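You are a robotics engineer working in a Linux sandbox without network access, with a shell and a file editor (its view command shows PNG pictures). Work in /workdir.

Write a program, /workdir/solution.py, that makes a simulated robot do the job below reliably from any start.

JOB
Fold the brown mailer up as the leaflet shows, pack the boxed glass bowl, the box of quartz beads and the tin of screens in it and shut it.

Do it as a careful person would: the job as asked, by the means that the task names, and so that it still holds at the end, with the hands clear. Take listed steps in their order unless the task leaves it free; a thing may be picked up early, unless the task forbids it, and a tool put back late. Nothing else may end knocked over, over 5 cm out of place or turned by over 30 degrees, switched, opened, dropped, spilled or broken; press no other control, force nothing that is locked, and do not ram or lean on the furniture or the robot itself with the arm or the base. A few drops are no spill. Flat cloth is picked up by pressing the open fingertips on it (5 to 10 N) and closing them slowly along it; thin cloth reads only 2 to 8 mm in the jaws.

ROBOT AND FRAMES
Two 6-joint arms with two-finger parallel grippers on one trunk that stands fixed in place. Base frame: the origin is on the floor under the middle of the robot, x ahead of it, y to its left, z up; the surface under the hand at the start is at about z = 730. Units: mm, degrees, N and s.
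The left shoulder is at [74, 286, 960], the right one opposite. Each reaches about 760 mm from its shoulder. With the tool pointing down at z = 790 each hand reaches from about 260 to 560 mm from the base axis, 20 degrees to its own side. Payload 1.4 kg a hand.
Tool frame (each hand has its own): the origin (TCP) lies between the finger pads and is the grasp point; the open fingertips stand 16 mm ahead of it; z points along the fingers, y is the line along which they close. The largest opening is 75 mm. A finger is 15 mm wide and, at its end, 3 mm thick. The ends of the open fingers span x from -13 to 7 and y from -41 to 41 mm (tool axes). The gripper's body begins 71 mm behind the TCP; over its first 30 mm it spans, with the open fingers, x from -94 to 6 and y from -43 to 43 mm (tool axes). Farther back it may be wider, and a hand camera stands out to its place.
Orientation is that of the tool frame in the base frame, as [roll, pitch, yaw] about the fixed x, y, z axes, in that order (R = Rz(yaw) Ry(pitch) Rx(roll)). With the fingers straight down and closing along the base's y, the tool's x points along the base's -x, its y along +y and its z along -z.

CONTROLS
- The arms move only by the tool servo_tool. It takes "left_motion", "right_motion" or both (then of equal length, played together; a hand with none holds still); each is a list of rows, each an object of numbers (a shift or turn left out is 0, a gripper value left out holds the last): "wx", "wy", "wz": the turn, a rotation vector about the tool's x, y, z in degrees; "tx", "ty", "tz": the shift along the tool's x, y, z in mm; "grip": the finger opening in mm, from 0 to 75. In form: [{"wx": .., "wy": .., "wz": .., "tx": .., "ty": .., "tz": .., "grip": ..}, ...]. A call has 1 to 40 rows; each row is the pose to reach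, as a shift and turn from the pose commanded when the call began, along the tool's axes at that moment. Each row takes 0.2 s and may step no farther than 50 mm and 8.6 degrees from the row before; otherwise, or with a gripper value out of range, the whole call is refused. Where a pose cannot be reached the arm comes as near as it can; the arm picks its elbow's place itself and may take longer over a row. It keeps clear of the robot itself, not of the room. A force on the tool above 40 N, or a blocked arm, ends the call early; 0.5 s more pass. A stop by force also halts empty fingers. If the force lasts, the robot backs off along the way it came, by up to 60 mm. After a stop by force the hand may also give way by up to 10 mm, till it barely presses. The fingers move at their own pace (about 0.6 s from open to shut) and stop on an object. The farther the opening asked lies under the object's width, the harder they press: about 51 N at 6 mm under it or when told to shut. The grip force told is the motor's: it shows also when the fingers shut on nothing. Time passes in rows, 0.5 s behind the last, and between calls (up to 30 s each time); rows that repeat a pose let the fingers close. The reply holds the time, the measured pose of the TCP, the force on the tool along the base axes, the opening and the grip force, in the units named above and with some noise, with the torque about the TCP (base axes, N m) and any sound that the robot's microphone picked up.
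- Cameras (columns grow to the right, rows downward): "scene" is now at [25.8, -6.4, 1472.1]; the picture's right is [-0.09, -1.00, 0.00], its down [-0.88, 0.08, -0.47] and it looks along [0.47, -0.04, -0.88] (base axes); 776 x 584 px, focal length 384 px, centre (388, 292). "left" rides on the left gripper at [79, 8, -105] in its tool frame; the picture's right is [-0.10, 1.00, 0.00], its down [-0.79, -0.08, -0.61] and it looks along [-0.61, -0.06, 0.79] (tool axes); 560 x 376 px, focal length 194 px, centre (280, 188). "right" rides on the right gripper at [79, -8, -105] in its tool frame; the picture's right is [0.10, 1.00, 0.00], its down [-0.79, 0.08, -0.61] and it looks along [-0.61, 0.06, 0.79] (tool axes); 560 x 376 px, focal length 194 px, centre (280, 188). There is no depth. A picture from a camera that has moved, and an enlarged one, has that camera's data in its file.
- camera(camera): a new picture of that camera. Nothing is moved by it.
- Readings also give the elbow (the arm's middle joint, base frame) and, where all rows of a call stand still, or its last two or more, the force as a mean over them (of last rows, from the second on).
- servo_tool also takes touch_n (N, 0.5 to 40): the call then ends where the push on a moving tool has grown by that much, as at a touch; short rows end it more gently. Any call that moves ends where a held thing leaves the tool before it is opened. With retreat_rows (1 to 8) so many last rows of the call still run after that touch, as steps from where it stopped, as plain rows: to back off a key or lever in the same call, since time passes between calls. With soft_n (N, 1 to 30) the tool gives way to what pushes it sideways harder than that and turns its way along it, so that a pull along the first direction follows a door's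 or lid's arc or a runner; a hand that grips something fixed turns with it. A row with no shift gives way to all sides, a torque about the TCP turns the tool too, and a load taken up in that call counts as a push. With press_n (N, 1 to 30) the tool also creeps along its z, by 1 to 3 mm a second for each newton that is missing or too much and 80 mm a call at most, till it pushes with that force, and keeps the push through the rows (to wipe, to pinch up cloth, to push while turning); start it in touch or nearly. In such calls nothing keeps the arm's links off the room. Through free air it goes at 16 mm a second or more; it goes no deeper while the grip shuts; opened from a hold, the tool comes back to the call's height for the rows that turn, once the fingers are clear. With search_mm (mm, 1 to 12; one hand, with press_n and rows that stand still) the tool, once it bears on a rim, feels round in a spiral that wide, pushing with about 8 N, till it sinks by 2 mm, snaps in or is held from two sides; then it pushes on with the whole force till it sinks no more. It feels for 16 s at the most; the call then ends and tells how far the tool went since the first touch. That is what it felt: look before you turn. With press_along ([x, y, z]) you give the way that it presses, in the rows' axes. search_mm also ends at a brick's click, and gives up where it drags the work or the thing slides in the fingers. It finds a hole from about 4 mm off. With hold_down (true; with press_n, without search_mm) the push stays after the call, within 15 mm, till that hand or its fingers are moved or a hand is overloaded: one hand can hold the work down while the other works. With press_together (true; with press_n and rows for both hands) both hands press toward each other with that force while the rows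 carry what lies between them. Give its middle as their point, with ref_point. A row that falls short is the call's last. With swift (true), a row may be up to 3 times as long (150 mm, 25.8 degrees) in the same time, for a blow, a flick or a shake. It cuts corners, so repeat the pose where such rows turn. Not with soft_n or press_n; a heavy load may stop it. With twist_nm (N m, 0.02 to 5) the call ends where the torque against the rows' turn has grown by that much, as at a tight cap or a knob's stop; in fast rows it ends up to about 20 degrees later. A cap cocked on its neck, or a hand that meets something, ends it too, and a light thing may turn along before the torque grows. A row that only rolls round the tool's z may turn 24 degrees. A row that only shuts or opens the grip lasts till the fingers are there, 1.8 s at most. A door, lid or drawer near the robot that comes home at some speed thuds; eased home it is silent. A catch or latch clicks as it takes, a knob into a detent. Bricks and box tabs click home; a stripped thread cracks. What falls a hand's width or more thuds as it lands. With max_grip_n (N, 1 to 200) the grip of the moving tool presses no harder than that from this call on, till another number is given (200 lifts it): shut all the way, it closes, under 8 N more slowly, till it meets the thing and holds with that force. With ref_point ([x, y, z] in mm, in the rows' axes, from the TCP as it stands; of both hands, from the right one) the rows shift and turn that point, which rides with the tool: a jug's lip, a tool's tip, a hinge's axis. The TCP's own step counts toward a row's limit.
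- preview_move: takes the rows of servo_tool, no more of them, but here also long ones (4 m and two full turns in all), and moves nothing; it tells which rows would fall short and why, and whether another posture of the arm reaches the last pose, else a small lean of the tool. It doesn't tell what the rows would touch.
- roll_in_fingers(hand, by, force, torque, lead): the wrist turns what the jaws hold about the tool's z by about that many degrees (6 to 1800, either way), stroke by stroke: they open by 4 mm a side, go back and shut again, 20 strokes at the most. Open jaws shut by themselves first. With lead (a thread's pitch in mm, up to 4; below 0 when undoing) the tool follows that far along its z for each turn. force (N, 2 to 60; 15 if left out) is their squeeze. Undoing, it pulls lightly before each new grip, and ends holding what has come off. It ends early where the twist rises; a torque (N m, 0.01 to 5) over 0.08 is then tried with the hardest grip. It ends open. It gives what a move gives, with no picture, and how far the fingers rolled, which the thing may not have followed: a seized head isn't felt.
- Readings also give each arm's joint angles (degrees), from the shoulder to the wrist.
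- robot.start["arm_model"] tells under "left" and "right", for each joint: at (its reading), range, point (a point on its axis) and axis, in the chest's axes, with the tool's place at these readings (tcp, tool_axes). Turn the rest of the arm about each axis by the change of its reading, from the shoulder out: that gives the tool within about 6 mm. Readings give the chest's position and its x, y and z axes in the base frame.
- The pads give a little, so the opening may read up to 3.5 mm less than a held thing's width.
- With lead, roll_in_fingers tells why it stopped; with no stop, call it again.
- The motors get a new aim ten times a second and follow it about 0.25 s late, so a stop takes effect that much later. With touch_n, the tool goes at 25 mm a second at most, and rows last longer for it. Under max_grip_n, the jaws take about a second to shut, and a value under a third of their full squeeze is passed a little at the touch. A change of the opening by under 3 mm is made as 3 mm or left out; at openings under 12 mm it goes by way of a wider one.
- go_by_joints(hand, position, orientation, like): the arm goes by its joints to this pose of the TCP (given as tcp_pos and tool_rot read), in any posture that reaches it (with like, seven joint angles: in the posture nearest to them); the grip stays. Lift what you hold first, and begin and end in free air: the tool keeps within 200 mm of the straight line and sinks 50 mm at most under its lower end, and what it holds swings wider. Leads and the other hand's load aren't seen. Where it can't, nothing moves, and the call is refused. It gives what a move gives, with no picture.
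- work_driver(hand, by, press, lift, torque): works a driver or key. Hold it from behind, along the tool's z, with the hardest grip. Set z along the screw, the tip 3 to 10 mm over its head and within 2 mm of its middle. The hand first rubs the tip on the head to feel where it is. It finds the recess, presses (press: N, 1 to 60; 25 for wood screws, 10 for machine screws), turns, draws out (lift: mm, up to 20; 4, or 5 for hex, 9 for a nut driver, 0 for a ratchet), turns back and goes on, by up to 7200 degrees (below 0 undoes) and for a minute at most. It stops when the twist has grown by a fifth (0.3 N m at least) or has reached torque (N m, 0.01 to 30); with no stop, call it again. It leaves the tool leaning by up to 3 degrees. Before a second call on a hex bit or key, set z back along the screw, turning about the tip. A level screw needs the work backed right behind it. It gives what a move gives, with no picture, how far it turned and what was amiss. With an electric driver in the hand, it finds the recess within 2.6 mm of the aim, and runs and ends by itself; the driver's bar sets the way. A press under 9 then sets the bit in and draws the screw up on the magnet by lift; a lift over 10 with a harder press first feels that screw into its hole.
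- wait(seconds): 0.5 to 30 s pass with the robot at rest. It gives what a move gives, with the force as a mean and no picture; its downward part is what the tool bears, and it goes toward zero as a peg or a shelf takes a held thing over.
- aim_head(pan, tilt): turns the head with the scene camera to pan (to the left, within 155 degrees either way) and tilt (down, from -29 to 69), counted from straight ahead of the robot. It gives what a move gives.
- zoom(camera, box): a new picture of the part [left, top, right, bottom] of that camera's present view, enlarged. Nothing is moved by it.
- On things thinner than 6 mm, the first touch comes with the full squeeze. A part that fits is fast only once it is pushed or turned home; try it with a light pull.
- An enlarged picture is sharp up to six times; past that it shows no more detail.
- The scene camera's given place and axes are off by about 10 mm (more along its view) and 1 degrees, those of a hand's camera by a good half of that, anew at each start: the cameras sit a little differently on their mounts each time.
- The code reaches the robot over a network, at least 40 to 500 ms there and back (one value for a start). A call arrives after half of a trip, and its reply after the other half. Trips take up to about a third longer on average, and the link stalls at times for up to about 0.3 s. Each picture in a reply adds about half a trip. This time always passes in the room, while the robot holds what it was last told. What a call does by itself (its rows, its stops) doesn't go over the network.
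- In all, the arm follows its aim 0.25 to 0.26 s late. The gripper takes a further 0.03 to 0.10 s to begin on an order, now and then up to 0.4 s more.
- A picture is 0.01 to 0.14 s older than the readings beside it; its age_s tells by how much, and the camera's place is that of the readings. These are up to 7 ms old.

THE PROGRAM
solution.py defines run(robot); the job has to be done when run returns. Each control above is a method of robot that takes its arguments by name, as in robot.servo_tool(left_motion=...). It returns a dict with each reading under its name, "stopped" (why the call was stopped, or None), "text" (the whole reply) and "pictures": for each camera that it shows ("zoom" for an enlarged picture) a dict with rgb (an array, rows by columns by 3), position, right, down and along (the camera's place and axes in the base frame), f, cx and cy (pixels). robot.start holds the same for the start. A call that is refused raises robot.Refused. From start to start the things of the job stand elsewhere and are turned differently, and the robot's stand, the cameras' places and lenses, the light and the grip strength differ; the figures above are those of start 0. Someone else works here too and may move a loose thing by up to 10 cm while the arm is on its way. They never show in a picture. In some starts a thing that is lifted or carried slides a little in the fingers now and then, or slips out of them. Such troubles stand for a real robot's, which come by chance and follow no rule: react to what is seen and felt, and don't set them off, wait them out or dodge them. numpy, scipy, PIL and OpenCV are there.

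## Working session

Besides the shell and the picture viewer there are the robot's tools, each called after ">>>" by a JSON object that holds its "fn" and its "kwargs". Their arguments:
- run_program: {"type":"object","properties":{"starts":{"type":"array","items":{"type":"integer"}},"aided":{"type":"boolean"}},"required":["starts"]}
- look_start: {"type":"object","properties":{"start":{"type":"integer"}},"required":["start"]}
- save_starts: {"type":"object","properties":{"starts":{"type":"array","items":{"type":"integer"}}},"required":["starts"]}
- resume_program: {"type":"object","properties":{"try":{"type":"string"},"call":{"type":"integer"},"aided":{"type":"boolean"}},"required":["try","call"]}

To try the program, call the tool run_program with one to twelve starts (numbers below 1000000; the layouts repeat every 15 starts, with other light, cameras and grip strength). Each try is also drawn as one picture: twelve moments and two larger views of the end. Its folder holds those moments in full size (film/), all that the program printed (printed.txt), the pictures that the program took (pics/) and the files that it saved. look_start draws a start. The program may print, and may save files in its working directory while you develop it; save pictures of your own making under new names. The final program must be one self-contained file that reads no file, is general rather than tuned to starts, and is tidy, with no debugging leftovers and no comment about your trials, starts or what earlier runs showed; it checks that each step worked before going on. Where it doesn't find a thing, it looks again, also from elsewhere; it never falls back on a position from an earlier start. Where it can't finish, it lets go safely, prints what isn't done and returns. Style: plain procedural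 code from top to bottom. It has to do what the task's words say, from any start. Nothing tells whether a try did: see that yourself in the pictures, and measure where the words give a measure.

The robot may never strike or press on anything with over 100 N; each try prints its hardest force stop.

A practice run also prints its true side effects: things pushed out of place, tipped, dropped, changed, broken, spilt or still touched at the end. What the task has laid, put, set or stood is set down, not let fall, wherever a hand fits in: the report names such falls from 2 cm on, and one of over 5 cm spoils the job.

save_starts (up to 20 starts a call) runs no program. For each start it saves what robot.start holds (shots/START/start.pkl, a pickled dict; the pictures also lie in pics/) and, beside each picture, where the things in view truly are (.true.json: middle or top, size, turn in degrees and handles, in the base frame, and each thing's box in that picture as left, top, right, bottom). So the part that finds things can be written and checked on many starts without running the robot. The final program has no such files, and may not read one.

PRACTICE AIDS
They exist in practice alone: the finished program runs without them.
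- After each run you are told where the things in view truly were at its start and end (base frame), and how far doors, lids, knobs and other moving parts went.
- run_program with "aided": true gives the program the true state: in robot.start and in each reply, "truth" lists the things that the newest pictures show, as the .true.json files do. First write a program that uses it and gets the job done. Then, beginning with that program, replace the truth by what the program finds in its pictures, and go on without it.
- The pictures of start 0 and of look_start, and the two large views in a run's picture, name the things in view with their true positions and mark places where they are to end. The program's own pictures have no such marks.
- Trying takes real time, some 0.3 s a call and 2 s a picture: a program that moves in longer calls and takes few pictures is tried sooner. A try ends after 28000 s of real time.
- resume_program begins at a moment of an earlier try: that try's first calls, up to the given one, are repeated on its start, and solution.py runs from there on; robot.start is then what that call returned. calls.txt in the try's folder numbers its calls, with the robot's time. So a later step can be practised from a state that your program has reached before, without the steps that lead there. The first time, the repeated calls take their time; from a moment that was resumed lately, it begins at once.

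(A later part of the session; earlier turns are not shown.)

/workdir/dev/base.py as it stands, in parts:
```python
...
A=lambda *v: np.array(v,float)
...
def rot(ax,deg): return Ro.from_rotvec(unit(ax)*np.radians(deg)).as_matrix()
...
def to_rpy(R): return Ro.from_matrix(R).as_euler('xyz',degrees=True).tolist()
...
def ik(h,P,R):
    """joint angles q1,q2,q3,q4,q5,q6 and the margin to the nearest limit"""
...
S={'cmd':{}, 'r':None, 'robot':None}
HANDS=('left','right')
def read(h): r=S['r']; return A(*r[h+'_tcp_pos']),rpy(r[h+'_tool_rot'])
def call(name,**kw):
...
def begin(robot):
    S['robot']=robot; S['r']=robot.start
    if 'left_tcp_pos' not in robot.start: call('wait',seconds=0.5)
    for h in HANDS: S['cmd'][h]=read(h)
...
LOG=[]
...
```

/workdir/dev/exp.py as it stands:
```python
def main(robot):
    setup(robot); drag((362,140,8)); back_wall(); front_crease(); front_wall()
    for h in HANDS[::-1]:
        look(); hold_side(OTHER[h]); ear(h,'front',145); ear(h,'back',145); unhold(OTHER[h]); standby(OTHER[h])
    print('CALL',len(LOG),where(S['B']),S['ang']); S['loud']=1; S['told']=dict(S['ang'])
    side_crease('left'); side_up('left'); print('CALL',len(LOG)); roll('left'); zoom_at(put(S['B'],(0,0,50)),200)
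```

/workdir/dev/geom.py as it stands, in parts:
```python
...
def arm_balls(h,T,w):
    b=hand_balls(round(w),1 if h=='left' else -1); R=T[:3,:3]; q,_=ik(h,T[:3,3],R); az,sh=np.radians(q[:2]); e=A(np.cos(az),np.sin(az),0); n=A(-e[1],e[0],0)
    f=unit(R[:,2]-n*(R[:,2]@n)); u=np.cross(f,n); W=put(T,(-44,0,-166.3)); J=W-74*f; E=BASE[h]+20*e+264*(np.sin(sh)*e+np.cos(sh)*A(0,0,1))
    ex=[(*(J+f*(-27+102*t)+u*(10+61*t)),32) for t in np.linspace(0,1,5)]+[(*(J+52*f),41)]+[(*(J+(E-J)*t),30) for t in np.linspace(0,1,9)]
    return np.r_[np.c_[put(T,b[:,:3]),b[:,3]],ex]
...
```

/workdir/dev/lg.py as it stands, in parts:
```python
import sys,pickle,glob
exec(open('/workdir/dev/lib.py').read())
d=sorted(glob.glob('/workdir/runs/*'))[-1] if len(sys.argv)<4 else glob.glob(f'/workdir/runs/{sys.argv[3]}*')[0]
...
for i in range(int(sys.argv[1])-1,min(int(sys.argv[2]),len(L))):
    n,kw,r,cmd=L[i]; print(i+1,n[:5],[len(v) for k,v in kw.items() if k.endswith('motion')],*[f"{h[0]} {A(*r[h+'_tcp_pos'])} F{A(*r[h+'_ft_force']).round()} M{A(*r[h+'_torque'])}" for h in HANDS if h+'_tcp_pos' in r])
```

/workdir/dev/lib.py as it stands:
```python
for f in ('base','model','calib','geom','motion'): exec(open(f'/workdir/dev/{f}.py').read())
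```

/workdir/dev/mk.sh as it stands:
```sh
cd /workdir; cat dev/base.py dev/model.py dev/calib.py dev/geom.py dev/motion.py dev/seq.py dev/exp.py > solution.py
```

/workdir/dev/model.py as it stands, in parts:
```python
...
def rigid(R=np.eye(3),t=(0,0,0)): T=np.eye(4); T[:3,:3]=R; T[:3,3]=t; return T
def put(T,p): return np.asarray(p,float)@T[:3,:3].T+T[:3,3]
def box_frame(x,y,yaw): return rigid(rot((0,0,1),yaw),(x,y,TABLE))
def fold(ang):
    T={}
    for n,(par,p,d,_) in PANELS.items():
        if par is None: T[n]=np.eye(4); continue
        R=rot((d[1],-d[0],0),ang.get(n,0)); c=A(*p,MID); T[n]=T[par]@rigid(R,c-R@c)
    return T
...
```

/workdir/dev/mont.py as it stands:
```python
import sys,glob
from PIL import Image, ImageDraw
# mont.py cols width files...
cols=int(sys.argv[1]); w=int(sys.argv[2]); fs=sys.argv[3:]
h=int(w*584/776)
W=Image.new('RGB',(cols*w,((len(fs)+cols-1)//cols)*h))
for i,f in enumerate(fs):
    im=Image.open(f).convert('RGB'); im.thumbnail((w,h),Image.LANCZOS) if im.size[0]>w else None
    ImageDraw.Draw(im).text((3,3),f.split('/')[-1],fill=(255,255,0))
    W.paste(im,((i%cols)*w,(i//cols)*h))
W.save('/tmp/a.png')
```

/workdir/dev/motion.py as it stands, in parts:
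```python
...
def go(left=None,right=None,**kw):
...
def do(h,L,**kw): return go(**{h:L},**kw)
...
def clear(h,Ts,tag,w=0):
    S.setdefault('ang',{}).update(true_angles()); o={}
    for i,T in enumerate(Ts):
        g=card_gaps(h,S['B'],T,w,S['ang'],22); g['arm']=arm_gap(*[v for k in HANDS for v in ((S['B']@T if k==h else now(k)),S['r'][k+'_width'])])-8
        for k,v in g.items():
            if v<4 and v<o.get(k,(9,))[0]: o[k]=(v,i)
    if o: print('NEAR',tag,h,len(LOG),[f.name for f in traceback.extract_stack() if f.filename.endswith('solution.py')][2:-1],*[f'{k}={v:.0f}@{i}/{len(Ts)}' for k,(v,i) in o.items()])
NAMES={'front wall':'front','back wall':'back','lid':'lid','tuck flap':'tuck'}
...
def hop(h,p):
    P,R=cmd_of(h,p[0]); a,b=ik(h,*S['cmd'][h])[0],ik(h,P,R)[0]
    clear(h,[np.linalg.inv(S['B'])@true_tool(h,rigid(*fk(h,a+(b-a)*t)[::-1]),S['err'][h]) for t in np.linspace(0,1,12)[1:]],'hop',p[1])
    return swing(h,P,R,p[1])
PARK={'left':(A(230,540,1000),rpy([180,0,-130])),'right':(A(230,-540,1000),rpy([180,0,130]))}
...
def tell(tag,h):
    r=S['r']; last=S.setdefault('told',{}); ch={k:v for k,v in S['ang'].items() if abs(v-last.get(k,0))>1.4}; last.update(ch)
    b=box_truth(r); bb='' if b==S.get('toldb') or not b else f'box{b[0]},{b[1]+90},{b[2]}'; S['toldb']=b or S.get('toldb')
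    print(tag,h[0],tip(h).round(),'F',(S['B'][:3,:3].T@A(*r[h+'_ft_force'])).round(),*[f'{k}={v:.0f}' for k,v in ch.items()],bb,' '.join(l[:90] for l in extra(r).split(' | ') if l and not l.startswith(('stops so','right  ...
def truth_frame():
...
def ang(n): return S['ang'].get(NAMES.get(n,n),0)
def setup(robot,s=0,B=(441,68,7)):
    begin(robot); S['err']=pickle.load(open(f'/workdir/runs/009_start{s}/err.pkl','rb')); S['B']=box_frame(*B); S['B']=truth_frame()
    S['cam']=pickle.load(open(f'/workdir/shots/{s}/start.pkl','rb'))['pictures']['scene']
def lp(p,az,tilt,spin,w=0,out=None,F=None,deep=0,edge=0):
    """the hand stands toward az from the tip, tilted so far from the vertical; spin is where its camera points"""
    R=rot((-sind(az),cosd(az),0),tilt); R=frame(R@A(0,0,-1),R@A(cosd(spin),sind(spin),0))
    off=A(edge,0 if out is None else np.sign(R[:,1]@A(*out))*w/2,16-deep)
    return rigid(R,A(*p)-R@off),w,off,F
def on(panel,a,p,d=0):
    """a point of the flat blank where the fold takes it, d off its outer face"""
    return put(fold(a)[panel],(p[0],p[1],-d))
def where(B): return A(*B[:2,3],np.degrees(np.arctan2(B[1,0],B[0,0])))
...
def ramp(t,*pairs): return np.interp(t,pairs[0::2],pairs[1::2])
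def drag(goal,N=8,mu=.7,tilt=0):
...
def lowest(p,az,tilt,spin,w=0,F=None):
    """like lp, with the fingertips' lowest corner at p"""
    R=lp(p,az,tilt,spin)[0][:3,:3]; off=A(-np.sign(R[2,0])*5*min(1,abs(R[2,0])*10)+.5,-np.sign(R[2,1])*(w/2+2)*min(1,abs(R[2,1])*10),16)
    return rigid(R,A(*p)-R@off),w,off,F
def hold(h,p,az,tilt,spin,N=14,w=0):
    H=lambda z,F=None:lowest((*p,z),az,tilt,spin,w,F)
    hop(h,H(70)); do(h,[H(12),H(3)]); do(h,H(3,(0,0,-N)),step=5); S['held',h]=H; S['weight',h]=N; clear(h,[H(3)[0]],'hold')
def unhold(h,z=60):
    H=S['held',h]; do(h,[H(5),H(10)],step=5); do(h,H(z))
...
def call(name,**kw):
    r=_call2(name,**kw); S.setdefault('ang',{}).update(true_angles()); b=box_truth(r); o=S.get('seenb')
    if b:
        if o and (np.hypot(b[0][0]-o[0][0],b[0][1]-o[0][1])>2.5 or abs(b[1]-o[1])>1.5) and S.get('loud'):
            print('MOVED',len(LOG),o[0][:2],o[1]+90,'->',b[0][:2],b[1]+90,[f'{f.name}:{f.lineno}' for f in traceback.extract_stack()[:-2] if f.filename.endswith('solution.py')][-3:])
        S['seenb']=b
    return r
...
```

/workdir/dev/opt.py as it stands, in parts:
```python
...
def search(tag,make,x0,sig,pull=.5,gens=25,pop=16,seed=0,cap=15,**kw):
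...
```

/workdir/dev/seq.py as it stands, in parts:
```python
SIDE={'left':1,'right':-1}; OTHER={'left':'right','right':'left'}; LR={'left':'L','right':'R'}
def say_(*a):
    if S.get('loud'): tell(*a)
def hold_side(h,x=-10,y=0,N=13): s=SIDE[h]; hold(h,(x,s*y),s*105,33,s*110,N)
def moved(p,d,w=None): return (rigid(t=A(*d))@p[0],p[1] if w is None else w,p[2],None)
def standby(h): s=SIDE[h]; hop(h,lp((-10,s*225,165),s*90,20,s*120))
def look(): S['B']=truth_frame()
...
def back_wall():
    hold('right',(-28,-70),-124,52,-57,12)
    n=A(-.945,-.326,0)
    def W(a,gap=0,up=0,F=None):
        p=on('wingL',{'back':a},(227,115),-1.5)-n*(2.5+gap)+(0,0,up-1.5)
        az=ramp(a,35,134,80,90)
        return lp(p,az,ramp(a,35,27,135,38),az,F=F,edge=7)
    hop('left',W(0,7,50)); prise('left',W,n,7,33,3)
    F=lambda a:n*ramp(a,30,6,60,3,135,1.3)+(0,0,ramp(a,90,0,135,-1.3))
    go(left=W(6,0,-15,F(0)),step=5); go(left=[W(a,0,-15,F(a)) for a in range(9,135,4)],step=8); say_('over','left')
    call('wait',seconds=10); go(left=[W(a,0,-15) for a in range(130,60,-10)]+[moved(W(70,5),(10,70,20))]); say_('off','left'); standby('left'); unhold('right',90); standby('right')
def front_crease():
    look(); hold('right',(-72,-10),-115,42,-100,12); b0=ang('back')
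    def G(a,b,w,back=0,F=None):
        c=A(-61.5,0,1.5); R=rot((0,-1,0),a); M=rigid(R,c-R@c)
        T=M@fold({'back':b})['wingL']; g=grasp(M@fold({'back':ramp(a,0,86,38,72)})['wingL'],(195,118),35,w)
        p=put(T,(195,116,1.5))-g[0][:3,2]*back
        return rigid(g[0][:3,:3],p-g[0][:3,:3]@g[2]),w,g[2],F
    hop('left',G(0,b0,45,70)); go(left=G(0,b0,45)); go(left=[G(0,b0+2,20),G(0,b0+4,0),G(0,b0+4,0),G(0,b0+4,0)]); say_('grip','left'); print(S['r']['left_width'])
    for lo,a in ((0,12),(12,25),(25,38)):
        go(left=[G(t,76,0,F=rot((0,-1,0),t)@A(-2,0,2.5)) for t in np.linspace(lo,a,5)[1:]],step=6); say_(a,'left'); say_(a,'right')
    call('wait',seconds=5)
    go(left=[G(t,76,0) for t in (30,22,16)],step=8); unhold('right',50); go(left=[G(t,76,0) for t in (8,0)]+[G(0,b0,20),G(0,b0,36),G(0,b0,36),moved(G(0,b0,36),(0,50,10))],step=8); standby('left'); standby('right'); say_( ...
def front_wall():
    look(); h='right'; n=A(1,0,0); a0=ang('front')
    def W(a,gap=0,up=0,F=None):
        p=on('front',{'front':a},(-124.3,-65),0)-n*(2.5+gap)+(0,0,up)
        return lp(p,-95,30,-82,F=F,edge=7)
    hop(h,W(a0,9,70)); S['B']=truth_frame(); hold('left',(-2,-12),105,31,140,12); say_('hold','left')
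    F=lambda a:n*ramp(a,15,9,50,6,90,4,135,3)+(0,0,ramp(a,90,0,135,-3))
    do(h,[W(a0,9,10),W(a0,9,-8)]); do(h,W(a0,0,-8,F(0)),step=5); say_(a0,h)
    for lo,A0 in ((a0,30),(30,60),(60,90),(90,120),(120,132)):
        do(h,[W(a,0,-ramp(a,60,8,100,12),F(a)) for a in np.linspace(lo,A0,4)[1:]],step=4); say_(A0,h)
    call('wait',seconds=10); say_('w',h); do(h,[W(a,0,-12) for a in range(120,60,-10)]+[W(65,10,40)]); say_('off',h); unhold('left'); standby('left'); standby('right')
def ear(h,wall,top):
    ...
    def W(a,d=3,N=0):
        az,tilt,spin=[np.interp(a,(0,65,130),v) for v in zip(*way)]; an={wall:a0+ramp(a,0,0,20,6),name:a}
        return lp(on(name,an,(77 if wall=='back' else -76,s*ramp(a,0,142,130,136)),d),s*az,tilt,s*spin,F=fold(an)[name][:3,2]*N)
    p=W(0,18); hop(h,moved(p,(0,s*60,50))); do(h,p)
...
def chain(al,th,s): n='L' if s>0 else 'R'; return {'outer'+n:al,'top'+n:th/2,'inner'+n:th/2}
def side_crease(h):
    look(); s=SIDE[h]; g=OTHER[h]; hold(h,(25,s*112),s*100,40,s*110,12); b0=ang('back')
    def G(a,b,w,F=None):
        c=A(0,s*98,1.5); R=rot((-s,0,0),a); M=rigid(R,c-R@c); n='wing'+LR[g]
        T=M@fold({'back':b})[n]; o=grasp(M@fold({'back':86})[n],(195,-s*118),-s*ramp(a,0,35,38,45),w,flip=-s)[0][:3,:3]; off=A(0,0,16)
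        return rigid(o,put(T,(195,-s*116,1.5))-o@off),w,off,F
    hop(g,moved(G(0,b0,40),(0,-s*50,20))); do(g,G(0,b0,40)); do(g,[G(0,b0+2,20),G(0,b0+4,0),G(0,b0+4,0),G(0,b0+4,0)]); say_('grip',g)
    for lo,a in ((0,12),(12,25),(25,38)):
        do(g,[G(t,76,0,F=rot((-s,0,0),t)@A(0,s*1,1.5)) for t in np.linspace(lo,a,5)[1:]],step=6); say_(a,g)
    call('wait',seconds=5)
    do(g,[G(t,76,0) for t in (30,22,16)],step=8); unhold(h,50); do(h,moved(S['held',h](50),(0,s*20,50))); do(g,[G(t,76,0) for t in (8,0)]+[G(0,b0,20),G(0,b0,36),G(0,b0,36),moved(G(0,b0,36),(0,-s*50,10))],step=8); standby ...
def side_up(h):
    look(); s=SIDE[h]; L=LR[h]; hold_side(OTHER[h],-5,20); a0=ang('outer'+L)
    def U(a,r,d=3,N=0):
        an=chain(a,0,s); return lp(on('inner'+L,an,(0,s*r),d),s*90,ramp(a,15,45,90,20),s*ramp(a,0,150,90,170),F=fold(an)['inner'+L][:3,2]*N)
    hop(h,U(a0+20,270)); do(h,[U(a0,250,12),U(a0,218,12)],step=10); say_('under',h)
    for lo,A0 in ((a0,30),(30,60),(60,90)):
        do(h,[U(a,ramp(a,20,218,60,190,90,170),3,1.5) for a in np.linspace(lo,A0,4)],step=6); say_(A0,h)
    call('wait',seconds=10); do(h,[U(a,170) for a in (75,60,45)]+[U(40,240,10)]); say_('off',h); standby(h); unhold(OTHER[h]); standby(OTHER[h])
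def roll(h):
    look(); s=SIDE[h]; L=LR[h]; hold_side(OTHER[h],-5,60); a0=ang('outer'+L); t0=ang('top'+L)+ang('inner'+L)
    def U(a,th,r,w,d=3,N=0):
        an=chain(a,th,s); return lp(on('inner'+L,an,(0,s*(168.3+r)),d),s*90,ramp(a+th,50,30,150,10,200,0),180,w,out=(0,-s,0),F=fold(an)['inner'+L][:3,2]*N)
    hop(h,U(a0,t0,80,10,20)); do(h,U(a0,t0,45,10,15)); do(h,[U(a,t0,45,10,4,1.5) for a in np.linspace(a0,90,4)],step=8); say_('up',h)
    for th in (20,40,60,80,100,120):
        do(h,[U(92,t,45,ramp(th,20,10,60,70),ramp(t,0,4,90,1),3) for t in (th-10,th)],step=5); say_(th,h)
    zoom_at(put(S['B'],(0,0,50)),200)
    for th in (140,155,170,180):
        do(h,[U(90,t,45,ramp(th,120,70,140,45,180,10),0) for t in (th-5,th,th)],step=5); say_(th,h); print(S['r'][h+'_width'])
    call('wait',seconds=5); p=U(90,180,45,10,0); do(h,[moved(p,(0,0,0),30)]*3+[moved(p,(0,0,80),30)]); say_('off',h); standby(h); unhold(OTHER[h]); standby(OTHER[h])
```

>>> {"fn": "run_program", "kwargs": {"starts": [0], "aided": true}}

```text
start 0: the program ran to its end; ended at 359 s after 132 calls; force stops 1, the hardest at 50 N; side effects: spares mailer is still touched; picture: runs/057_start0/film.png
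truly, at the start (base frame, mm): brown mailer middle [441.0, 68.0, 731.0], turned -83.0 degrees; boxed glass bowl middle [322.0, -175.0, 742.0], turned 13.0 degrees; brown mailer inside top [445.0, 68.0, 733.0], turned -83.0 degrees; box of quartz beads middle [299.0, -296.0, 739.0], turned -43.0 degrees; tin of screens middle [421.0, -313.0, 739.0], turned -63.0 degrees; brown mailer front wall middle [349.0, 57.0, 731.0], turned to 0.0 degrees (shut 90.0, open 0.0); brown mailer right front ear middle [364.0, -65.0, 731.0], turned to -0.0 degrees (shut 90.0, open 0.0); brown mailer left front ear middle [336.0, 178.0, 731.0], turned to -0.0 degrees (shut 90.0, open 0.0); brown mailer right inner wall middle [464.0, -130.0, 731.0], turned to 0.0 degrees (shut 90.0, open 0.0); brown mailer right wall top middle [460.0, -96.0, 731.0], turned to 0.0 degrees (shut 90.0, open 0.0); brown mailer right outer wall middle [456.0, -62.0, 731.0], turned to 0.0 degrees (shut 90.0, open 0.0); brown mailer left outer wall middle [426.0, 197.0, 731.0], turned to 0.0 degrees (shut 90.0, open 0.0); brown mailer left wall top middle [422.0, 231.0, 731.0], turned to 0.0 degrees (shut 90.0, open 0.0); mailer leaflet middle [649.0, -285.0, 863.0], turned -90.0 degrees; brown mailer back wall middle [534.0, 78.0, 731.0], turned to -0.0 degrees (shut 90.0, open 0.0); brown mailer left inner wall middle [418.0, 265.0, 731.0], turned to 0.0 degrees (shut 90.0, open 0.0)
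truly, at the end (base frame, mm): brown mailer middle [381.0, 140.0, 731.0], turned -79.0 degrees; boxed glass bowl middle [347.0, -162.0, 742.0], turned 14.0 degrees; brown mailer inside top [385.0, 141.0, 733.0], turned -79.0 degrees; box of quartz beads middle [299.0, -296.0, 739.0], turned -43.0 degrees; tin of screens middle [421.0, -313.0, 739.0], turned -63.0 degrees; brown mailer left inner wall middle [343.0, 335.0, 732.0], turned to -0.0 degrees (shut 90.0, open 0.0); brown mailer front wall middle [311.0, 126.0, 761.0], turned to 70.7 degrees (shut 90.0, open 0.0); brown mailer right front ear middle [355.0, 36.0, 769.0], turned to 86.3 degrees (shut 90.0, open 0.0); brown mailer back wall middle [454.0, 154.0, 760.0], turned to 65.9 degrees (shut 90.0, open 0.0); brown mailer right back ear middle [448.0, 53.0, 770.0], turned to 82.6 degrees (shut 90.0, open 0.0); brown mailer left wall top middle [350.0, 302.0, 732.0], turned to 0.4 degrees (shut 90.0, open 0.0); brown mailer right outer wall middle [406.0, 12.0, 732.0], turned to 0.0 degrees (shut 90.0, open 0.0); brown mailer left front ear middle [318.0, 226.0, 769.0], turned to 85.9 degrees (shut 90.0, open 0.0); brown mailer left outer wall middle [356.0, 267.0, 732.0], turned to 0.0 degrees (shut 90.0, open 0.0); brown mailer left back ear middle [410.0, 246.0, 770.0], turned to 82.5 degrees (shut 90.0, open 0.0); brown mailer right wall top middle [413.0, -22.0, 732.0], turned to 0.2 degrees (shut 90.0, open 0.0)
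truly, parts that move: brown mailer front wall turns from 90 (shut) to 0 (open) degrees: 0 at the start, 0 to 130.6 on the way, 70.7 at the end; brown mailer right front ear turns from 90 (shut) to 0 (open) degrees: -0 at the start, -0 to 147.7 on the way, 86.3 at the end; brown mailer left front ear turns from 90 (shut) to 0 (open) degrees: -0 at the start, -2.2 to 147 on the way, 85.9 at the end; brown mailer right inner wall turns from 90 (shut) to 0 (open) degrees: 0 at the start, 0 to 0 on the way, -0 at the end; brown mailer right wall top turns from 90 (shut) to 0 (open) degrees: 0 at the start, 0 to 0.3 on the way, 0.2 at the end; brown mailer right outer wall turns from 90 (shut) to 0 (open) degrees: 0 at the start, 0 to 2.1 on the way, 0 at the end; brown mailer left outer wall turns from 90 (shut) to 0 (open) degrees: 0 at the start, -0.1 to 1.6 on the way, 0 at the end; brown mailer left wall top turns from 90 (shut) to 0 (open) degrees: 0 at the start, 0 to 0.6 on the way, 0.4 at the end
(362, 140, 8) [364.  134.8   7.6]
2.0
CALL 110 [380.8 138.8  11.1] {'front': 70.7, 'fearR': 86.3, 'fearL': 86.0, 'innerR': -0.0, 'topR': 0.2, 'outerR': 0.0, 'outerL': 0.1, 'topL': 0.4, 'back': 65.9, 'innerL': -0.0, 'bearL': 82.6, 'wingL': 0.5, 'lid': 1.6, 'bearR': 82.7, 'tuck': -0.2, 'wingR': 0.0}
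NEAR hold left 113 ['side_crease', 'hold'] bearL=-2@0/1
MARGIN right -11 [ 30.  75.  14.  81.  35. -64.]
SHORT right row 1 (row 1: joint 4 at its end (1 is at the shoulder); short by 21.0 mm and 0.0 degrees)
MARGIN right -9 [ 31.  74.  14.  81.  35. -63.]
SHORT right row 1 (row 1: joint 4 at its end (1 is at the shoulder); short by 22.0 mm and 0.0 degrees)
grip r [  98. -160.  131.] F [ 2.  0. -3.] bearL=84 box[381, 139, 731],11,0 
MARGIN right -21 [ 37.  69.  14.  86.  27. -58.]
SHORT right row 2 (row 2: the arm can't take that pose from this posture; short by 4.0 mm and 0.0 degrees)
12 r [  97. -152.  132.] F [ 1.  1. -2.]  
MARGIN right -48 [ 44.  66.  14.  91.  18. -52.]
SHORT right row 2 (row 2: the arm can't take that pose from this posture; short by 8.0 mm and 1.0 degrees)
25 r [  96. -147.  136.] F [ 1.  0. -1.]  
MARGIN right -77 [ 50.  66.  14.  96.   9. -46.]
SHORT right row 2 (row 2: the arm can't take that pose from this posture; short by 7.0 mm and 1.0 degrees)
38 r [  95. -143.  140.] F [-4. -1.  0.]  
MARGIN right -59 [ 46.  66.  14.  94.  13. -50.]
SHORT right row 1 (row 1: the arm can't take that pose from this posture; short by 6.0 mm and 1.0 degrees)
MARGIN right -14 [ 35.  70.  14.  85.  29. -59.]
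SHORT right row 1 (row 1: the arm can't take that pose from this posture; short by 5.0 mm and 0.0 degrees)
off r [ -12. -224.  163.] F [ 4.  2. -0.] bearL=83 box[381, 139, 732],11,0 
STOP stopped in row 11 (left hand): the force on the tool passed its limit at 50 N (t
gave up stop
```

```bash
cd /workdir; cat > dev/dry.py <<'E'
# dry run of the ops with an ideal robot: margins only
exec(open('/workdir/dev/lib.py').read()); exec(open('/workdir/dev/seq.py').read())
class Fake:
    def __init__(s): s.P={h:PARK[h] for h in HANDS}; s.w={h:0 for h in HANDS}; s.tr=[]; s.start=s.reply()
    def reply(s):
        r={'stopped':None,'text':'','pictures':{}}
        for h in HANDS: r.update({h+'_tcp_pos':s.P[h][0],h+'_tool_rot':to_rpy(s.P[h][1]),h+'_width':s.w[h],h+'_ft_force':[0,0,0]})
        return r
    def servo_tool(s,**kw):
        P0=dict(s.P); n=len(kw.get('left_motion') or kw.get('right_motion')); tag=[f.name for f in traceback.extract_stack() if f.name in OPS][-1:]
        for i in range(n):
            for h in HANDS:
                if h+'_motion' in kw:
                    d=kw[h+'_motion'][i]; P,R=P0[h]; s.P[h]=(P+R@A(d['tx'],d['ty'],d['tz']),R@Ro.from_rotvec([d['wx'],d['wy'],d['wz']],degrees=True).as_matrix()); s.w[h]=d.get('grip',s.w[h])
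            if i%3==0 or i==n-1: s.tr.append((dict(s.P),dict(s.w),len(LOG)))
        return s.reply()
    def wait(s,**k): return s.reply()
    zoom=camera=wait
OPS=()
def truth_frame(): return S['B']
def zoom_at(*a): pass
def dry(tag,f,ang0,Bs,near=10):
    import io,contextlib
    for b in Bs:
        R=Fake(); S.clear(); S['cmd']={}; LOG.clear(); begin(R); S['err']={h:np.zeros(18) for h in HANDS}; S['B']=box_frame(*b); S['ang']=dict(ang0)
        with contextlib.redirect_stdout(io.StringIO()) as out:
            for h in HANDS: standby(h)
            R.tr=[]; LOG.clear(); f()
        o={}
        def low(k,v,i):
            if k not in o or v<o[k][0]: o[k]=(v,i)
        for P,w,i in R.tr:
            bl={}
            for h in HANDS:
                q,m=ik(h,*P[h]); k='q4' if abs(88-abs(q[3])-m)<.01 else 'q5' if abs(88-abs(q[4])-m)<.01 else 'q6' if abs(118-abs(q[5])-m)<.01 else 'reach'
                low(h[0]+':'+k,m,i); c=bl[h]=arm_balls(h,rigid(P[h][1],P[h][0]),w[h])
                low(h[0]+':body',(np.hypot(np.maximum(c[:,0]-150,0),np.maximum(c[:,2]-893,0))-c[:,3]).min()-12,i)
                if h=='right':
                    k=c[:,1]<10; low('xmax',560-(c[k,0]+c[k,3]-.7*(c[k,2]-c[k,3]-730)).max() if k.any() else 99,i)
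            x,y=[c[c[:,3]>6.5] for c in bl.values()]; low('gap',(cdist(x[:,:3],y[:,:3])-x[:,3:]-y[:,3]).min()-12,i)
        print(tag,b,*[f'{k}={v:.0f}@{i}' for k,(v,i) in o.items() if v<near],*[l[5:] for l in out.getvalue().split('\n') if l.startswith('NEAR')][:3],sep='  ')
E
python3 - <<'E'
s=open('/workdir/dev/seq.py').read()
i=s.index('def side_crease'); j=s.index('def side_up')
s=s[:i]+'''def side_crease(h):
    look(); s=SIDE[h]; g=OTHER[h]; hold(h,(-10,s*128),s*92,52,s*160,11); b0=ang('front')
    def G(a,b,w,F=None):
        c=A(0,s*98,1.5); R=rot((-s,0,0),a); M=rigid(R,c-R@c)
        o=R@lp((0,0,0),-s*90,25,-s*90)[0][:3,:3]; off=A(0,0,16)
        return rigid(o,put(M@fold({'front':b})['front'],(-100,-s*50,1.5))-o@off),w,off,F
    hop(g,moved(G(0,b0,36),(0,-s*25,60))); do(g,G(0,b0,36)); do(g,[G(0,b0+5,20),G(0,85,0),G(0,85,0),G(0,85,0)]); say_('grip',g)
    for lo,a in ((0,12),(12,25),(25,36)):
        do(g,[G(t,85,0,F=rot((-s,0,0),t)@A(0,s*1,1.5)) for t in np.linspace(lo,a,5)[1:]],step=6); say_(a,g)
    call('wait',seconds=5)
    do(g,[G(t,85,0) for t in (30,22,16)],step=8); unhold(h,25); do(h,moved(S['held',h](25),(0,s*60,60))); do(g,[G(t,85,0) for t in (8,0)]+[G(0,b0+5,20),G(0,b0,36),G(0,b0,36),moved(G(0,b0,36),(0,-s*25,60))],step=8); standby(g); standby(h); say_('off',g)
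'''+s[j:]
open('/workdir/dev/seq.py','w').write(s)
E
cat > /tmp/t.py <<'E'
exec(open('/workdir/dev/dry.py').read())
Bs=[(380,140,11),(380,120,0),(410,160,0)]
a={'front':72,'back':68,'fearL':86,'fearR':86,'bearL':83,'bearR':83}
for h in HANDS:
    L=LR[h]
    dry('crease '+h,lambda:side_crease(h),a,Bs); dry('up '+h,lambda:side_up(h),{**a,'outer'+L:15},Bs); dry('roll '+h,lambda:roll(h),{**a,'outer'+L:52},Bs)
E
time python3 /tmp/t.py
```

```text
crease left  (380, 140, 11)  r:q4=-4@10  r:reach=-25@8
crease left  (380, 120, 0)  r:q4=-4@10  r:reach=-26@8
crease left  (410, 160, 0)  r:reach=-50@8
up left  (380, 140, 11)
up left  (380, 120, 0)
up left  (410, 160, 0)  l:q4=10@3
roll left  (380, 140, 11)  hold right 3 [] fearR=2@0/1
roll left  (380, 120, 0)  hold right 3 [] fearR=2@0/1
roll left  (410, 160, 0)  hold right 3 [] fearR=2@0/1
crease right  (380, 140, 11)
crease right  (380, 120, 0)
crease right  (410, 160, 0)
up right  (380, 140, 11)
up right  (380, 120, 0)
up right  (410, 160, 0)
roll right  (380, 140, 11)  r:q4=-2@17  r:reach=1@11  hold left 3 [] fearL=2@0/1
roll right  (380, 120, 0)  hold left 3 [] fearL=2@0/1
roll right  (410, 160, 0)  r:reach=-8@17  hold left 3 [] fearL=2@0/1
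real	0m14.831s
user	0m14.665s
sys	0m0.192s
```

```bash
cd /workdir; sed -i 's/o=R@lp((0,0,0),-s\*90,25,-s\*90)/o=R@lp((0,0,0),-s*90,44,-s*90)/; s/(-100,-s\*50,1.5))-o@off/(-102,-s*55,1.5))-o@off/' dev/seq.py; sed -i 's/(0,-s\*25,60)/(0,-s*40,50)/g' dev/seq.py
cat > /tmp/t.py <<'E'
exec(open('/workdir/dev/dry.py').read())
Bs=[(380,140,11),(380,120,0),(410,160,0)]
a={'front':72,'back':68,'fearL':86,'fearR':86,'bearL':83,'bearR':83}
for h in HANDS: dry('crease '+h,lambda:side_crease(h),a,Bs)
L=pickle.load(open('/workdir/runs/057_start0/log.pkl','rb')); last=None
for i,(n,kw,r,c) in enumerate(L):
    for t in r.get('truth',[]):
        if t['name']=='boxed glass bowl' and t['centre']!=last: last=t['centre']; print(i+1,last,r.get('clock'),r.get('right_tcp_pos'),r.get('right_tool_rot'))
E
python3 /tmp/t.py; sh dev/mk.sh
```

```text
crease left  (380, 140, 11)  r:reach=5@8
crease left  (380, 120, 0)  r:reach=8@8
crease left  (410, 160, 0)  r:reach=-16@8
crease right  (380, 140, 11)
crease right  (380, 120, 0)
crease right  (410, 160, 0)
1 [322.0, -175.0, 742.0] 2.5 [334.4, -210.0, 941.9] [179.6, 0.2, -179.9]
63 [320.0, -169.0, 742.0] 196.9 [324.9, -30.2, 756.9] [147.6, 45.1, -127.9]
64 [347.0, -162.0, 742.0] 199.5 [357.6, -18.1, 760.5] [152.3, 47.6, -120.7]
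```

>>> {"fn": "run_program", "kwargs": {"starts": [0], "aided": true}}

```text
start 0: the program ran to its end; ended at 433 s after 156 calls; force stops 1, the hardest at 46 N; side effects: spares mailer is still touched; spares mailer left side is still touched; spares mailer left inner is still touched; picture: runs/058_start0/film.png
truly, at the start (base frame, mm): brown mailer middle [441.0, 68.0, 731.0], turned -83.0 degrees; boxed glass bowl middle [322.0, -175.0, 742.0], turned 13.0 degrees; brown mailer inside top [445.0, 68.0, 733.0], turned -83.0 degrees; box of quartz beads middle [299.0, -296.0, 739.0], turned -43.0 degrees; tin of screens middle [421.0, -313.0, 739.0], turned -63.0 degrees; brown mailer front wall middle [349.0, 57.0, 731.0], turned to 0.0 degrees (shut 90.0, open 0.0); brown mailer right front ear middle [364.0, -65.0, 731.0], turned to -0.0 degrees (shut 90.0, open 0.0); brown mailer left front ear middle [336.0, 178.0, 731.0], turned to -0.0 degrees (shut 90.0, open 0.0); brown mailer right inner wall middle [464.0, -130.0, 731.0], turned to 0.0 degrees (shut 90.0, open 0.0); brown mailer right wall top middle [460.0, -96.0, 731.0], turned to 0.0 degrees (shut 90.0, open 0.0); brown mailer right outer wall middle [456.0, -62.0, 731.0], turned to 0.0 degrees (shut 90.0, open 0.0); brown mailer left outer wall middle [426.0, 197.0, 731.0], turned to 0.0 degrees (shut 90.0, open 0.0); brown mailer left wall top middle [422.0, 231.0, 731.0], turned to 0.0 degrees (shut 90.0, open 0.0); mailer leaflet middle [649.0, -285.0, 863.0], turned -90.0 degrees; brown mailer back wall middle [534.0, 78.0, 731.0], turned to -0.0 degrees (shut 90.0, open 0.0); brown mailer left inner wall middle [418.0, 265.0, 731.0], turned to 0.0 degrees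 (shut 90.0, open 0.0)
truly, at the end (base frame, mm): brown mailer middle [380.0, 142.0, 731.0], turned -79.0 degrees; boxed glass bowl middle [349.0, -162.0, 742.0], turned 15.0 degrees; brown mailer inside top [384.0, 143.0, 733.0], turned -79.0 degrees; box of quartz beads middle [299.0, -296.0, 739.0], turned -43.0 degrees; tin of screens middle [421.0, -313.0, 739.0], turned -63.0 degrees; brown mailer left inner wall middle [367.0, 209.0, 789.0], turned to 101.7 degrees (shut 90.0, open 0.0); brown mailer left wall top middle [362.0, 237.0, 798.0], turned to 11.1 degrees (shut 90.0, open 0.0); brown mailer left outer wall middle [361.0, 238.0, 763.0], turned to 90.7 degrees (shut 90.0, open 0.0); brown mailer right front ear middle [358.0, 39.0, 767.0], turned to 84.5 degrees (shut 90.0, open 0.0); brown mailer left front ear middle [321.0, 227.0, 767.0], turned to 91.5 degrees (shut 90.0, open 0.0); brown mailer left back ear middle [409.0, 244.0, 770.0], turned to 91.5 degrees (shut 90.0, open 0.0); brown mailer right outer wall middle [405.0, 15.0, 732.0], turned to 0.3 degrees (shut 90.0, open 0.0); brown mailer right back ear middle [446.0, 55.0, 770.0], turned to 82.7 degrees (shut 90.0, open 0.0); brown mailer front wall middle [313.0, 129.0, 762.0], turned to 77.3 degrees (shut 90.0, open 0.0); brown mailer right wall top middle [411.0, -20.0, 732.0], turned to 0.1 degrees (shut 90.0, open 0.0); brown mailer back wall middle [453.0, 156.0, 761.0], turned to 66.5 degrees (shut 90.0, open 0.0)
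truly, parts that move: brown mailer front wall turns from 90 (shut) to 0 (open) degrees: 0 at the start, 0 to 132.2 on the way, 77.3 at the end; brown mailer right front ear turns from 90 (shut) to 0 (open) degrees: -0 at the start, -0 to 148.5 on the way, 84.5 at the end; brown mailer left front ear turns from 90 (shut) to 0 (open) degrees: -0 at the start, -3.2 to 146.3 on the way, 91.5 at the end; brown mailer right inner wall turns from 90 (shut) to 0 (open) degrees: 0 at the start, -0.1 to 0 on the way, -0.1 at the end; brown mailer right wall top turns from 90 (shut) to 0 (open) degrees: 0 at the start, 0 to 0.3 on the way, 0.1 at the end; brown mailer right outer wall turns from 90 (shut) to 0 (open) degrees: 0 at the start, -0.1 to 2.1 on the way, 0.3 at the end; brown mailer left outer wall turns from 90 (shut) to 0 (open) degrees: 0 at the start, -0.1 to 93.1 on the way, 90.7 at the end; brown mailer left wall top turns from 90 (shut) to 0 (open) degrees: 0 at the start, 0 to 44.1 on the way, 11.1 at the end
(362, 140, 8) [364.  135.1   7.7]
2.0
CALL 110 [382.  140.8  11.2] {'front': 71.3, 'fearR': 86.9, 'fearL': 85.6, 'innerR': -0.0, 'topR': 0.2, 'outerR': 0.0, 'outerL': 0.1, 'topL': 0.4, 'back': 66.0, 'innerL': -0.0, 'bearL': 83.0, 'wingL': 0.4, 'lid': 1.2, 'bearR': 82.9, 'tuck': -0.1, 'wingR': 0.0}
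MOVED 116 [382, 141] 11 -> [379, 140] 10 ['side_crease:485', 'do:320', 'go:315']
grip r [-65. -53.  44.] F [-4. -2.  3.] front=90 box[379, 140, 732],10,0 
12 r [-65. -40.  75.] F [-6. -3. -2.] outerL=12 box[378, 142, 752],10,12 
MOVED 118 [378, 142] 10 -> [378, 149] 10 ['side_crease:487', 'do:320', 'go:315']
25 r [-65. -20. 104.] F [-5. -5. -3.] outerL=25 box[378, 149, 773],10,25 
MOVED 119 [378, 149] 10 -> [376, 158] 10 ['side_crease:487', 'do:320', 'go:315']
36 r [-64.   2. 125.] F [-7. -7. -4.] outerL=36 box[376, 158, 789],10,36 
MOVED 121 [376, 158] 10 -> [379, 143] 10 ['side_crease:489', 'do:320', 'go:315']
off r [ -10. -225.  166.] F [-4. -1.  0.] front=79 outerL=16 box[380, 142, 731],11,0 
under l [ -3. 221.  20.] F [ 2.  6. -1.]  
30 l [ -4. 203.  54.] F [3. 9. 2.] outerL=19 topL=14 innerL=14  
60 l [ -3. 144.  80.] F [-1.  1. -1.] outerL=53 topL=20 innerL=11  
90 l [ -2. 101.  76.] F [-4.  2.  1.] fearL=89 outerL=87 topL=12 innerL=4 bearL=88  
off l [ -2. 214.  82.] F [-0. -0. -2.] fearL=86 outerL=49 topL=9 bearL=83  
CALL 141
NEAR hold right 144 ['roll', 'hold_side', 'hold'] fearR=3@0/1
up l [ -0.  92. 118.] F [-5.  2.  0.] fearR=85 fearL=89 outerL=87 topL=12 bearL=88  
20 l [  0.  78. 117.] F [0. 2. 1.] fearL=91 outerL=91 topL=15 innerL=8 bearL=92  
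40 l [  0.  61. 109.] F [4. 0. 1.] fearL=98 topL=25 innerL=15 bearL=97  
60 l [-1. 51. 97.] F [-3.  1.  2.] fearL=103 outerL=93 topL=38 innerL=16 bearL=102  
80 l [-0. 45. 80.] F [-2.  1.  4.] fearL=98 topL=44 innerL=31  
100 l [-0. 45. 64.] F [-1.  0.  5.] fearL=95 outerL=91 topL=34 innerL=62 bearL=97  
120 l [-0. 49. 52.] F [ 2. -0. 16.] fearL=103 outerL=93 topL=18 innerL=90  
140 l [-4. 53. 47.] F [ 4.  1. 28.] fearL=99 topL=12 innerL=100 bearL=94  
47.2
STOP stopped in row 4 (left hand): the force on the tool passed its limit at 46 N (th
gave up stop
```

```bash
cd /workdir
ls runs/058_start0/pics; python3 dev/mont.py 2 700 runs/058_start0/pics/*zoom*.png runs/058_start0/film/11*.png
```

```text
000_left.json
000_left.png
000_right.json
000_right.png
000_scene.json
000_scene.png
190_zoom.json
190_zoom.png
```

View /tmp/a.png

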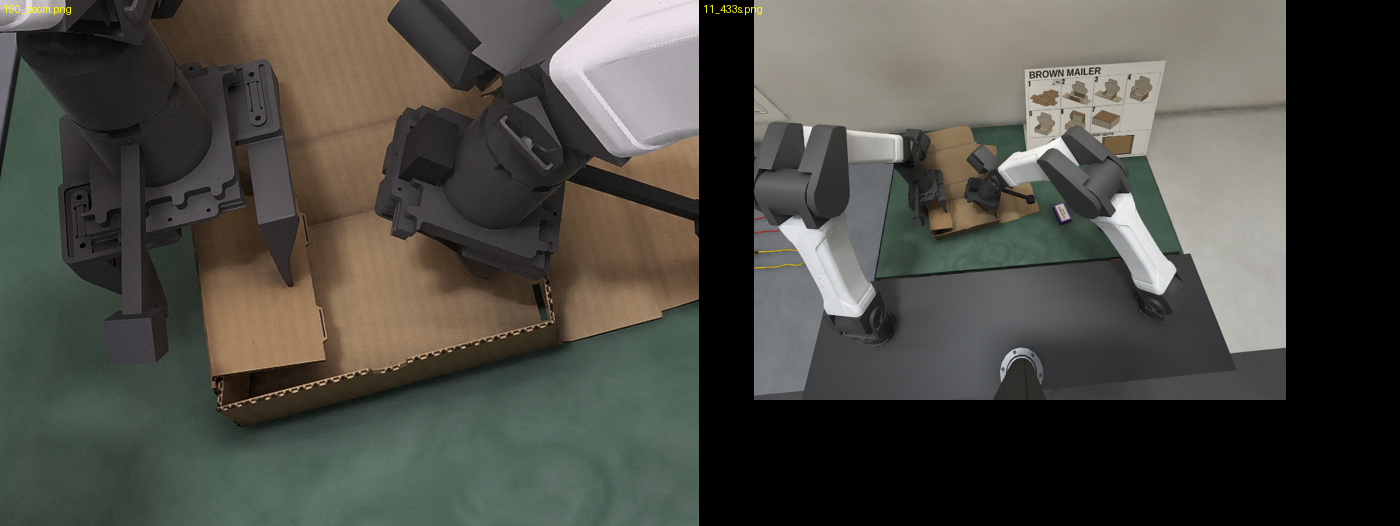

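```bash
cd /workdir
python3 - <<'E'
s=open('/workdir/dev/seq.py').read()
s=s.replace("def front_crease():","""def back_over(top=149):
    look(); hold('right',(-10,-168),-100,33,-110,10)
    def W(a,N=0): an={'back':a}; return lp(on('lid',an,(143,60),3),ramp(a,60,90,140,105),ramp(a,60,48,140,30),ramp(a,60,95,140,120),F=fold(an)['lid'][:3,2]*N)
    hop('left',moved(W(42),(0,110,40))); go(left=W(42))
    for lo,A0 in ((42,90),(90,120),(120,135),(135,top)):
        go(left=[W(a,ramp(a,70,0,90,1.5,133,3,147,8)) for a in np.linspace(lo,A0,6)[1:]],step=8); say_(A0,'left')
    call('wait',seconds=15); say_('held','left'); go(left=[W(a) for a in range(140,45,-10)]+[moved(W(50),(0,110,40))],step=15); say_('off','left'); standby('left'); unhold('right'); standby('right')
def front_crease():""")
s=s.replace("hold('left',(-2,-12),105,31,140,12)","hold('left',(8,-12),105,31,120,13)")
s=s.replace("F=lambda a:n*ramp(a,15,9,50,6,90,4,135,3)+(0,0,ramp(a,90,0,135,-3))","F=lambda a:n*ramp(a,15,9,50,6,90,4,135,3,146,6)+(0,0,ramp(a,90,0,135,-3,146,-10))")
s=s.replace("(120,132)):\n        do(h,[W(a,0,-ramp(a,60,8,100,12),F(a))","(120,135),(135,146)):\n        do(h,[W(a,0,-ramp(a,60,8,100,12),F(a))")
s=s.replace("p=on('front',{'front':a},(-124.3,-65),0)-n*(2.5+gap)+(0,0,up)\n        return lp(p,-95,30,-82,F=F,edge=7)","p=on('front',{'front':a},(-124.3,-65),0)-n*(2.5+gap)+(0,0,up); q=on('front',{'front':a},(-112,-65),2.5+gap); k=ramp(a,60,0,90,1)\n        return lp(p*(1-k)+q*k,-95,30,-82,F=F,edge=7)")
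s=s.replace("say_('w',h); do(h,[W(a,0,-12) for a in range(120,60,-10)]+[W(65,10,40)])","say_('w',h); do(h,[W(a,0,-12) for a in range(140,70,-10)]+[W(75,10),moved(W(75,10),(0,-30,50))],step=10)")
s=s.replace("call('wait',seconds=10); go(left=[W(a,0,-15) for a in range(130,60,-10)]","call('wait',seconds=3); go(left=[W(a,0,-15) for a in range(130,60,-10)]")
s=s.replace("(77 if wall=='back' else -76,","(73 if wall=='back' else -73,").replace("a0+ramp(a,0,0,20,6)","a0")
s=s.replace("(0,s*(168.3+r)),d),s*90,ramp(a+th,50,30,150,10,200,0),180,w","(-25,s*(168.3+r)),d),s*ramp(a+th,50,110,200,180),ramp(a+th,50,30,150,14,200,10),180,w")
open('/workdir/dev/seq.py','w').write(s)
E
cat > /tmp/t.py <<'E'
exec(open('/workdir/dev/dry.py').read())
Bs=[(380,140,11),(380,120,0),(410,160,0)]
dry('over',back_over,{'back':72,'front':14},Bs)
dry('front',front_wall,{'back':86,'front':14},Bs)
a={'front':87,'back':86,'fearL':86,'fearR':86,'bearL':83,'bearR':83}
for h in HANDS: dry('roll '+h,lambda:roll(h),{**a,'outer'+LR[h]:52},Bs)
E
python3 /tmp/t.py
cat > dev/exp.py <<'E'
def main(robot):
    setup(robot); drag((362,150,8)); back_wall(); front_crease(); S['loud']=1; back_over(); front_wall(); S['loud']=0
    for h in HANDS[::-1]:
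        look(); hold_side(OTHER[h]); ear(h,'front',145); ear(h,'back',145); unhold(OTHER[h]); standby(OTHER[h])
    print('CALL',len(LOG),where(S['B']),S['ang']);
    side_crease('left'); side_up('left'); print('CALL',len(LOG),S['ang']); S['loud']=1; S['told']=dict(S['ang']); roll('left'); zoom_at(put(S['B'],(0,0,50)),200)
E
sh dev/mk.sh
```

```text
over  (380, 140, 11)
over  (380, 120, 0)
over  (410, 160, 0)  l:q4=-4@3
front  (380, 140, 11)  gap=-22@11  hop left 1 [] tuck=-9@6/11 lid=-4@7/11  hold left 4 [] lid=-7@0/1 tuck=-18@0/1  hop left 16 [] lid=-6@1/11 tuck=-9@0/11 wingL=3@2/11
front  (380, 120, 0)  gap=-22@11  hop left 1 [] tuck=-9@5/11 lid=-3@7/11  hold left 4 [] lid=-7@0/1 tuck=-24@0/1  hop left 16 [] lid=-5@3/11 tuck=-9@0/11
front  (410, 160, 0)  gap=-21@11  hop left 1 [] tuck=-9@5/11 lid=-2@7/11  hold left 4 [] lid=-12@0/1 tuck=-29@0/1  hop left 16 [] lid=-5@3/11 tuck=-9@0/11
roll left  (380, 140, 11)  hold right 3 [] fearR=3@0/1
roll left  (380, 120, 0)  hold right 3 [] fearR=3@0/1
roll left  (410, 160, 0)  hold right 3 [] fearR=3@0/1
roll right  (380, 140, 11)  hold left 3 [] tuck=-1@0/1 fearL=3@0/1
roll right  (380, 120, 0)  hold left 3 [] lid=1@0/1 tuck=-1@0/1 fearL=3@0/1
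roll right  (410, 160, 0)  hold left 3 [] lid=2@0/1 fearL=3@0/1 wingL=1@0/1
```

```bash
cd /workdir; cat > /tmp/t.py <<'E'
exec(open('/workdir/dev/opt.py').read())
exec(open('/workdir/dev/seq.py').read())
Bs=[(370,140,11),(370,100,0),(400,150,0),(400,110,8)]
import sys
if sys.argv[1]=='a':
    def make(hy,ha,ht,hs,az,t,sp):
        fr=[]
        for a in (14,60,110,146):
            an={'back':75,'front':a}; p=on('front',an,(-124.3,-72),0)-A(2.5,0,8) if a<70 else on('front',an,(-112,-72),3)
            fr.append((an,{'right':lp(p,az,t,sp,edge=7),'left':lowest((8,hy,3),ha,ht,hs)}))
        return fr
    search('front',make,(15,110,35,120,-100,35,-90),(6,12,5,20,8,5,15),gens=16,Bs=Bs,free=['r:front','r:fearR','r:table','l:base','l:table'])
else:
  for h,s in (('left',1),('right',-1)):
    a={'front':88,'back':90,'fearL':90,'fearR':90,'bearL':90,'bearR':90}
    search('hold '+h,lambda x,az,t,sp:[(a,{h:lowest((x,s*y,3),s*az,t,s*sp)}) for y in (0,45)],(-15,115,30,110),(5,12,5,20),gens=14,Bs=Bs,free=[h[0]+':base',h[0]+':table'])
E
python3 /tmp/t.py a & python3 /tmp/t.py b; wait
```

```text
hold left [-10, 126, 21, 84]
hold right [-10, 121, 26, 101]
front [32, 93, 26, 79, -97, 43, -94] l:front=7@3,0
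```

```bash
cd /workdir; python3 - <<'E'
s=open('/workdir/dev/seq.py').read()
s=s.replace("hold(h,(x,s*y),s*105,33,s*110,N)","hold(h,(x,s*y),s*122,24,s*92,N)").replace("hold('left',(8,-12),105,31,120,13)","hold('left',(8,27),95,28,80,13)")
s=s.replace("(-124.3,-65),0)-n","(-124.3,-72),0)-n").replace("(-112,-65),2.5+gap)","(-112,-72),2.5+gap)").replace("lp(p*(1-k)+q*k,-95,30,-82,F=F,edge=7)","lp(p*(1-k)+q*k,-96,ramp(a,40,30,100,43),ramp(a,40,-82,100,-94),F=F,edge=7)")
s=s.replace("hold_side(OTHER[h],-5,60)","hold_side(OTHER[h],-12,50)").replace("hold_side(OTHER[h],-5,20)","hold_side(OTHER[h],-10,20)")
open('/workdir/dev/seq.py','w').write(s)
E
sed -i "s/back_over(); front_wall();/front_wall(); back_over();/" dev/exp.py; sh dev/mk.sh
cat > /tmp/t.py <<'E'
exec(open('/workdir/dev/dry.py').read())
Bs=[(380,140,11),(400,120,0)]
dry('front',front_wall,{'back':74,'front':14},Bs)
a={'front':87,'back':86,'fearL':86,'fearR':86,'bearL':83,'bearR':83}
for h in HANDS:
    dry('roll '+h,lambda:roll(h),{**a,'outer'+LR[h]:52},Bs)
    dry('ear '+h,lambda:(hold_side(OTHER[h]),ear(h,'front',145),ear(h,'back',145)),{'front':87,'back':86},Bs)
E
python3 /tmp/t.py
```

```text
front  (380, 140, 11)
front  (400, 120, 0)
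roll left  (380, 140, 11)
roll left  (400, 120, 0)  gap=10@9
ear left  (380, 140, 11)  l:body=7@3  gap=-16@8
ear left  (400, 120, 0)  gap=-15@8
roll right  (380, 140, 11)  gap=9@11
roll right  (400, 120, 0)  gap=8@11
ear right  (380, 140, 11)  gap=-19@8  hop left 0 [] tuck=2@4/11
ear right  (400, 120, 0)  gap=-20@8  hop left 0 [] tuck=3@4/11
```

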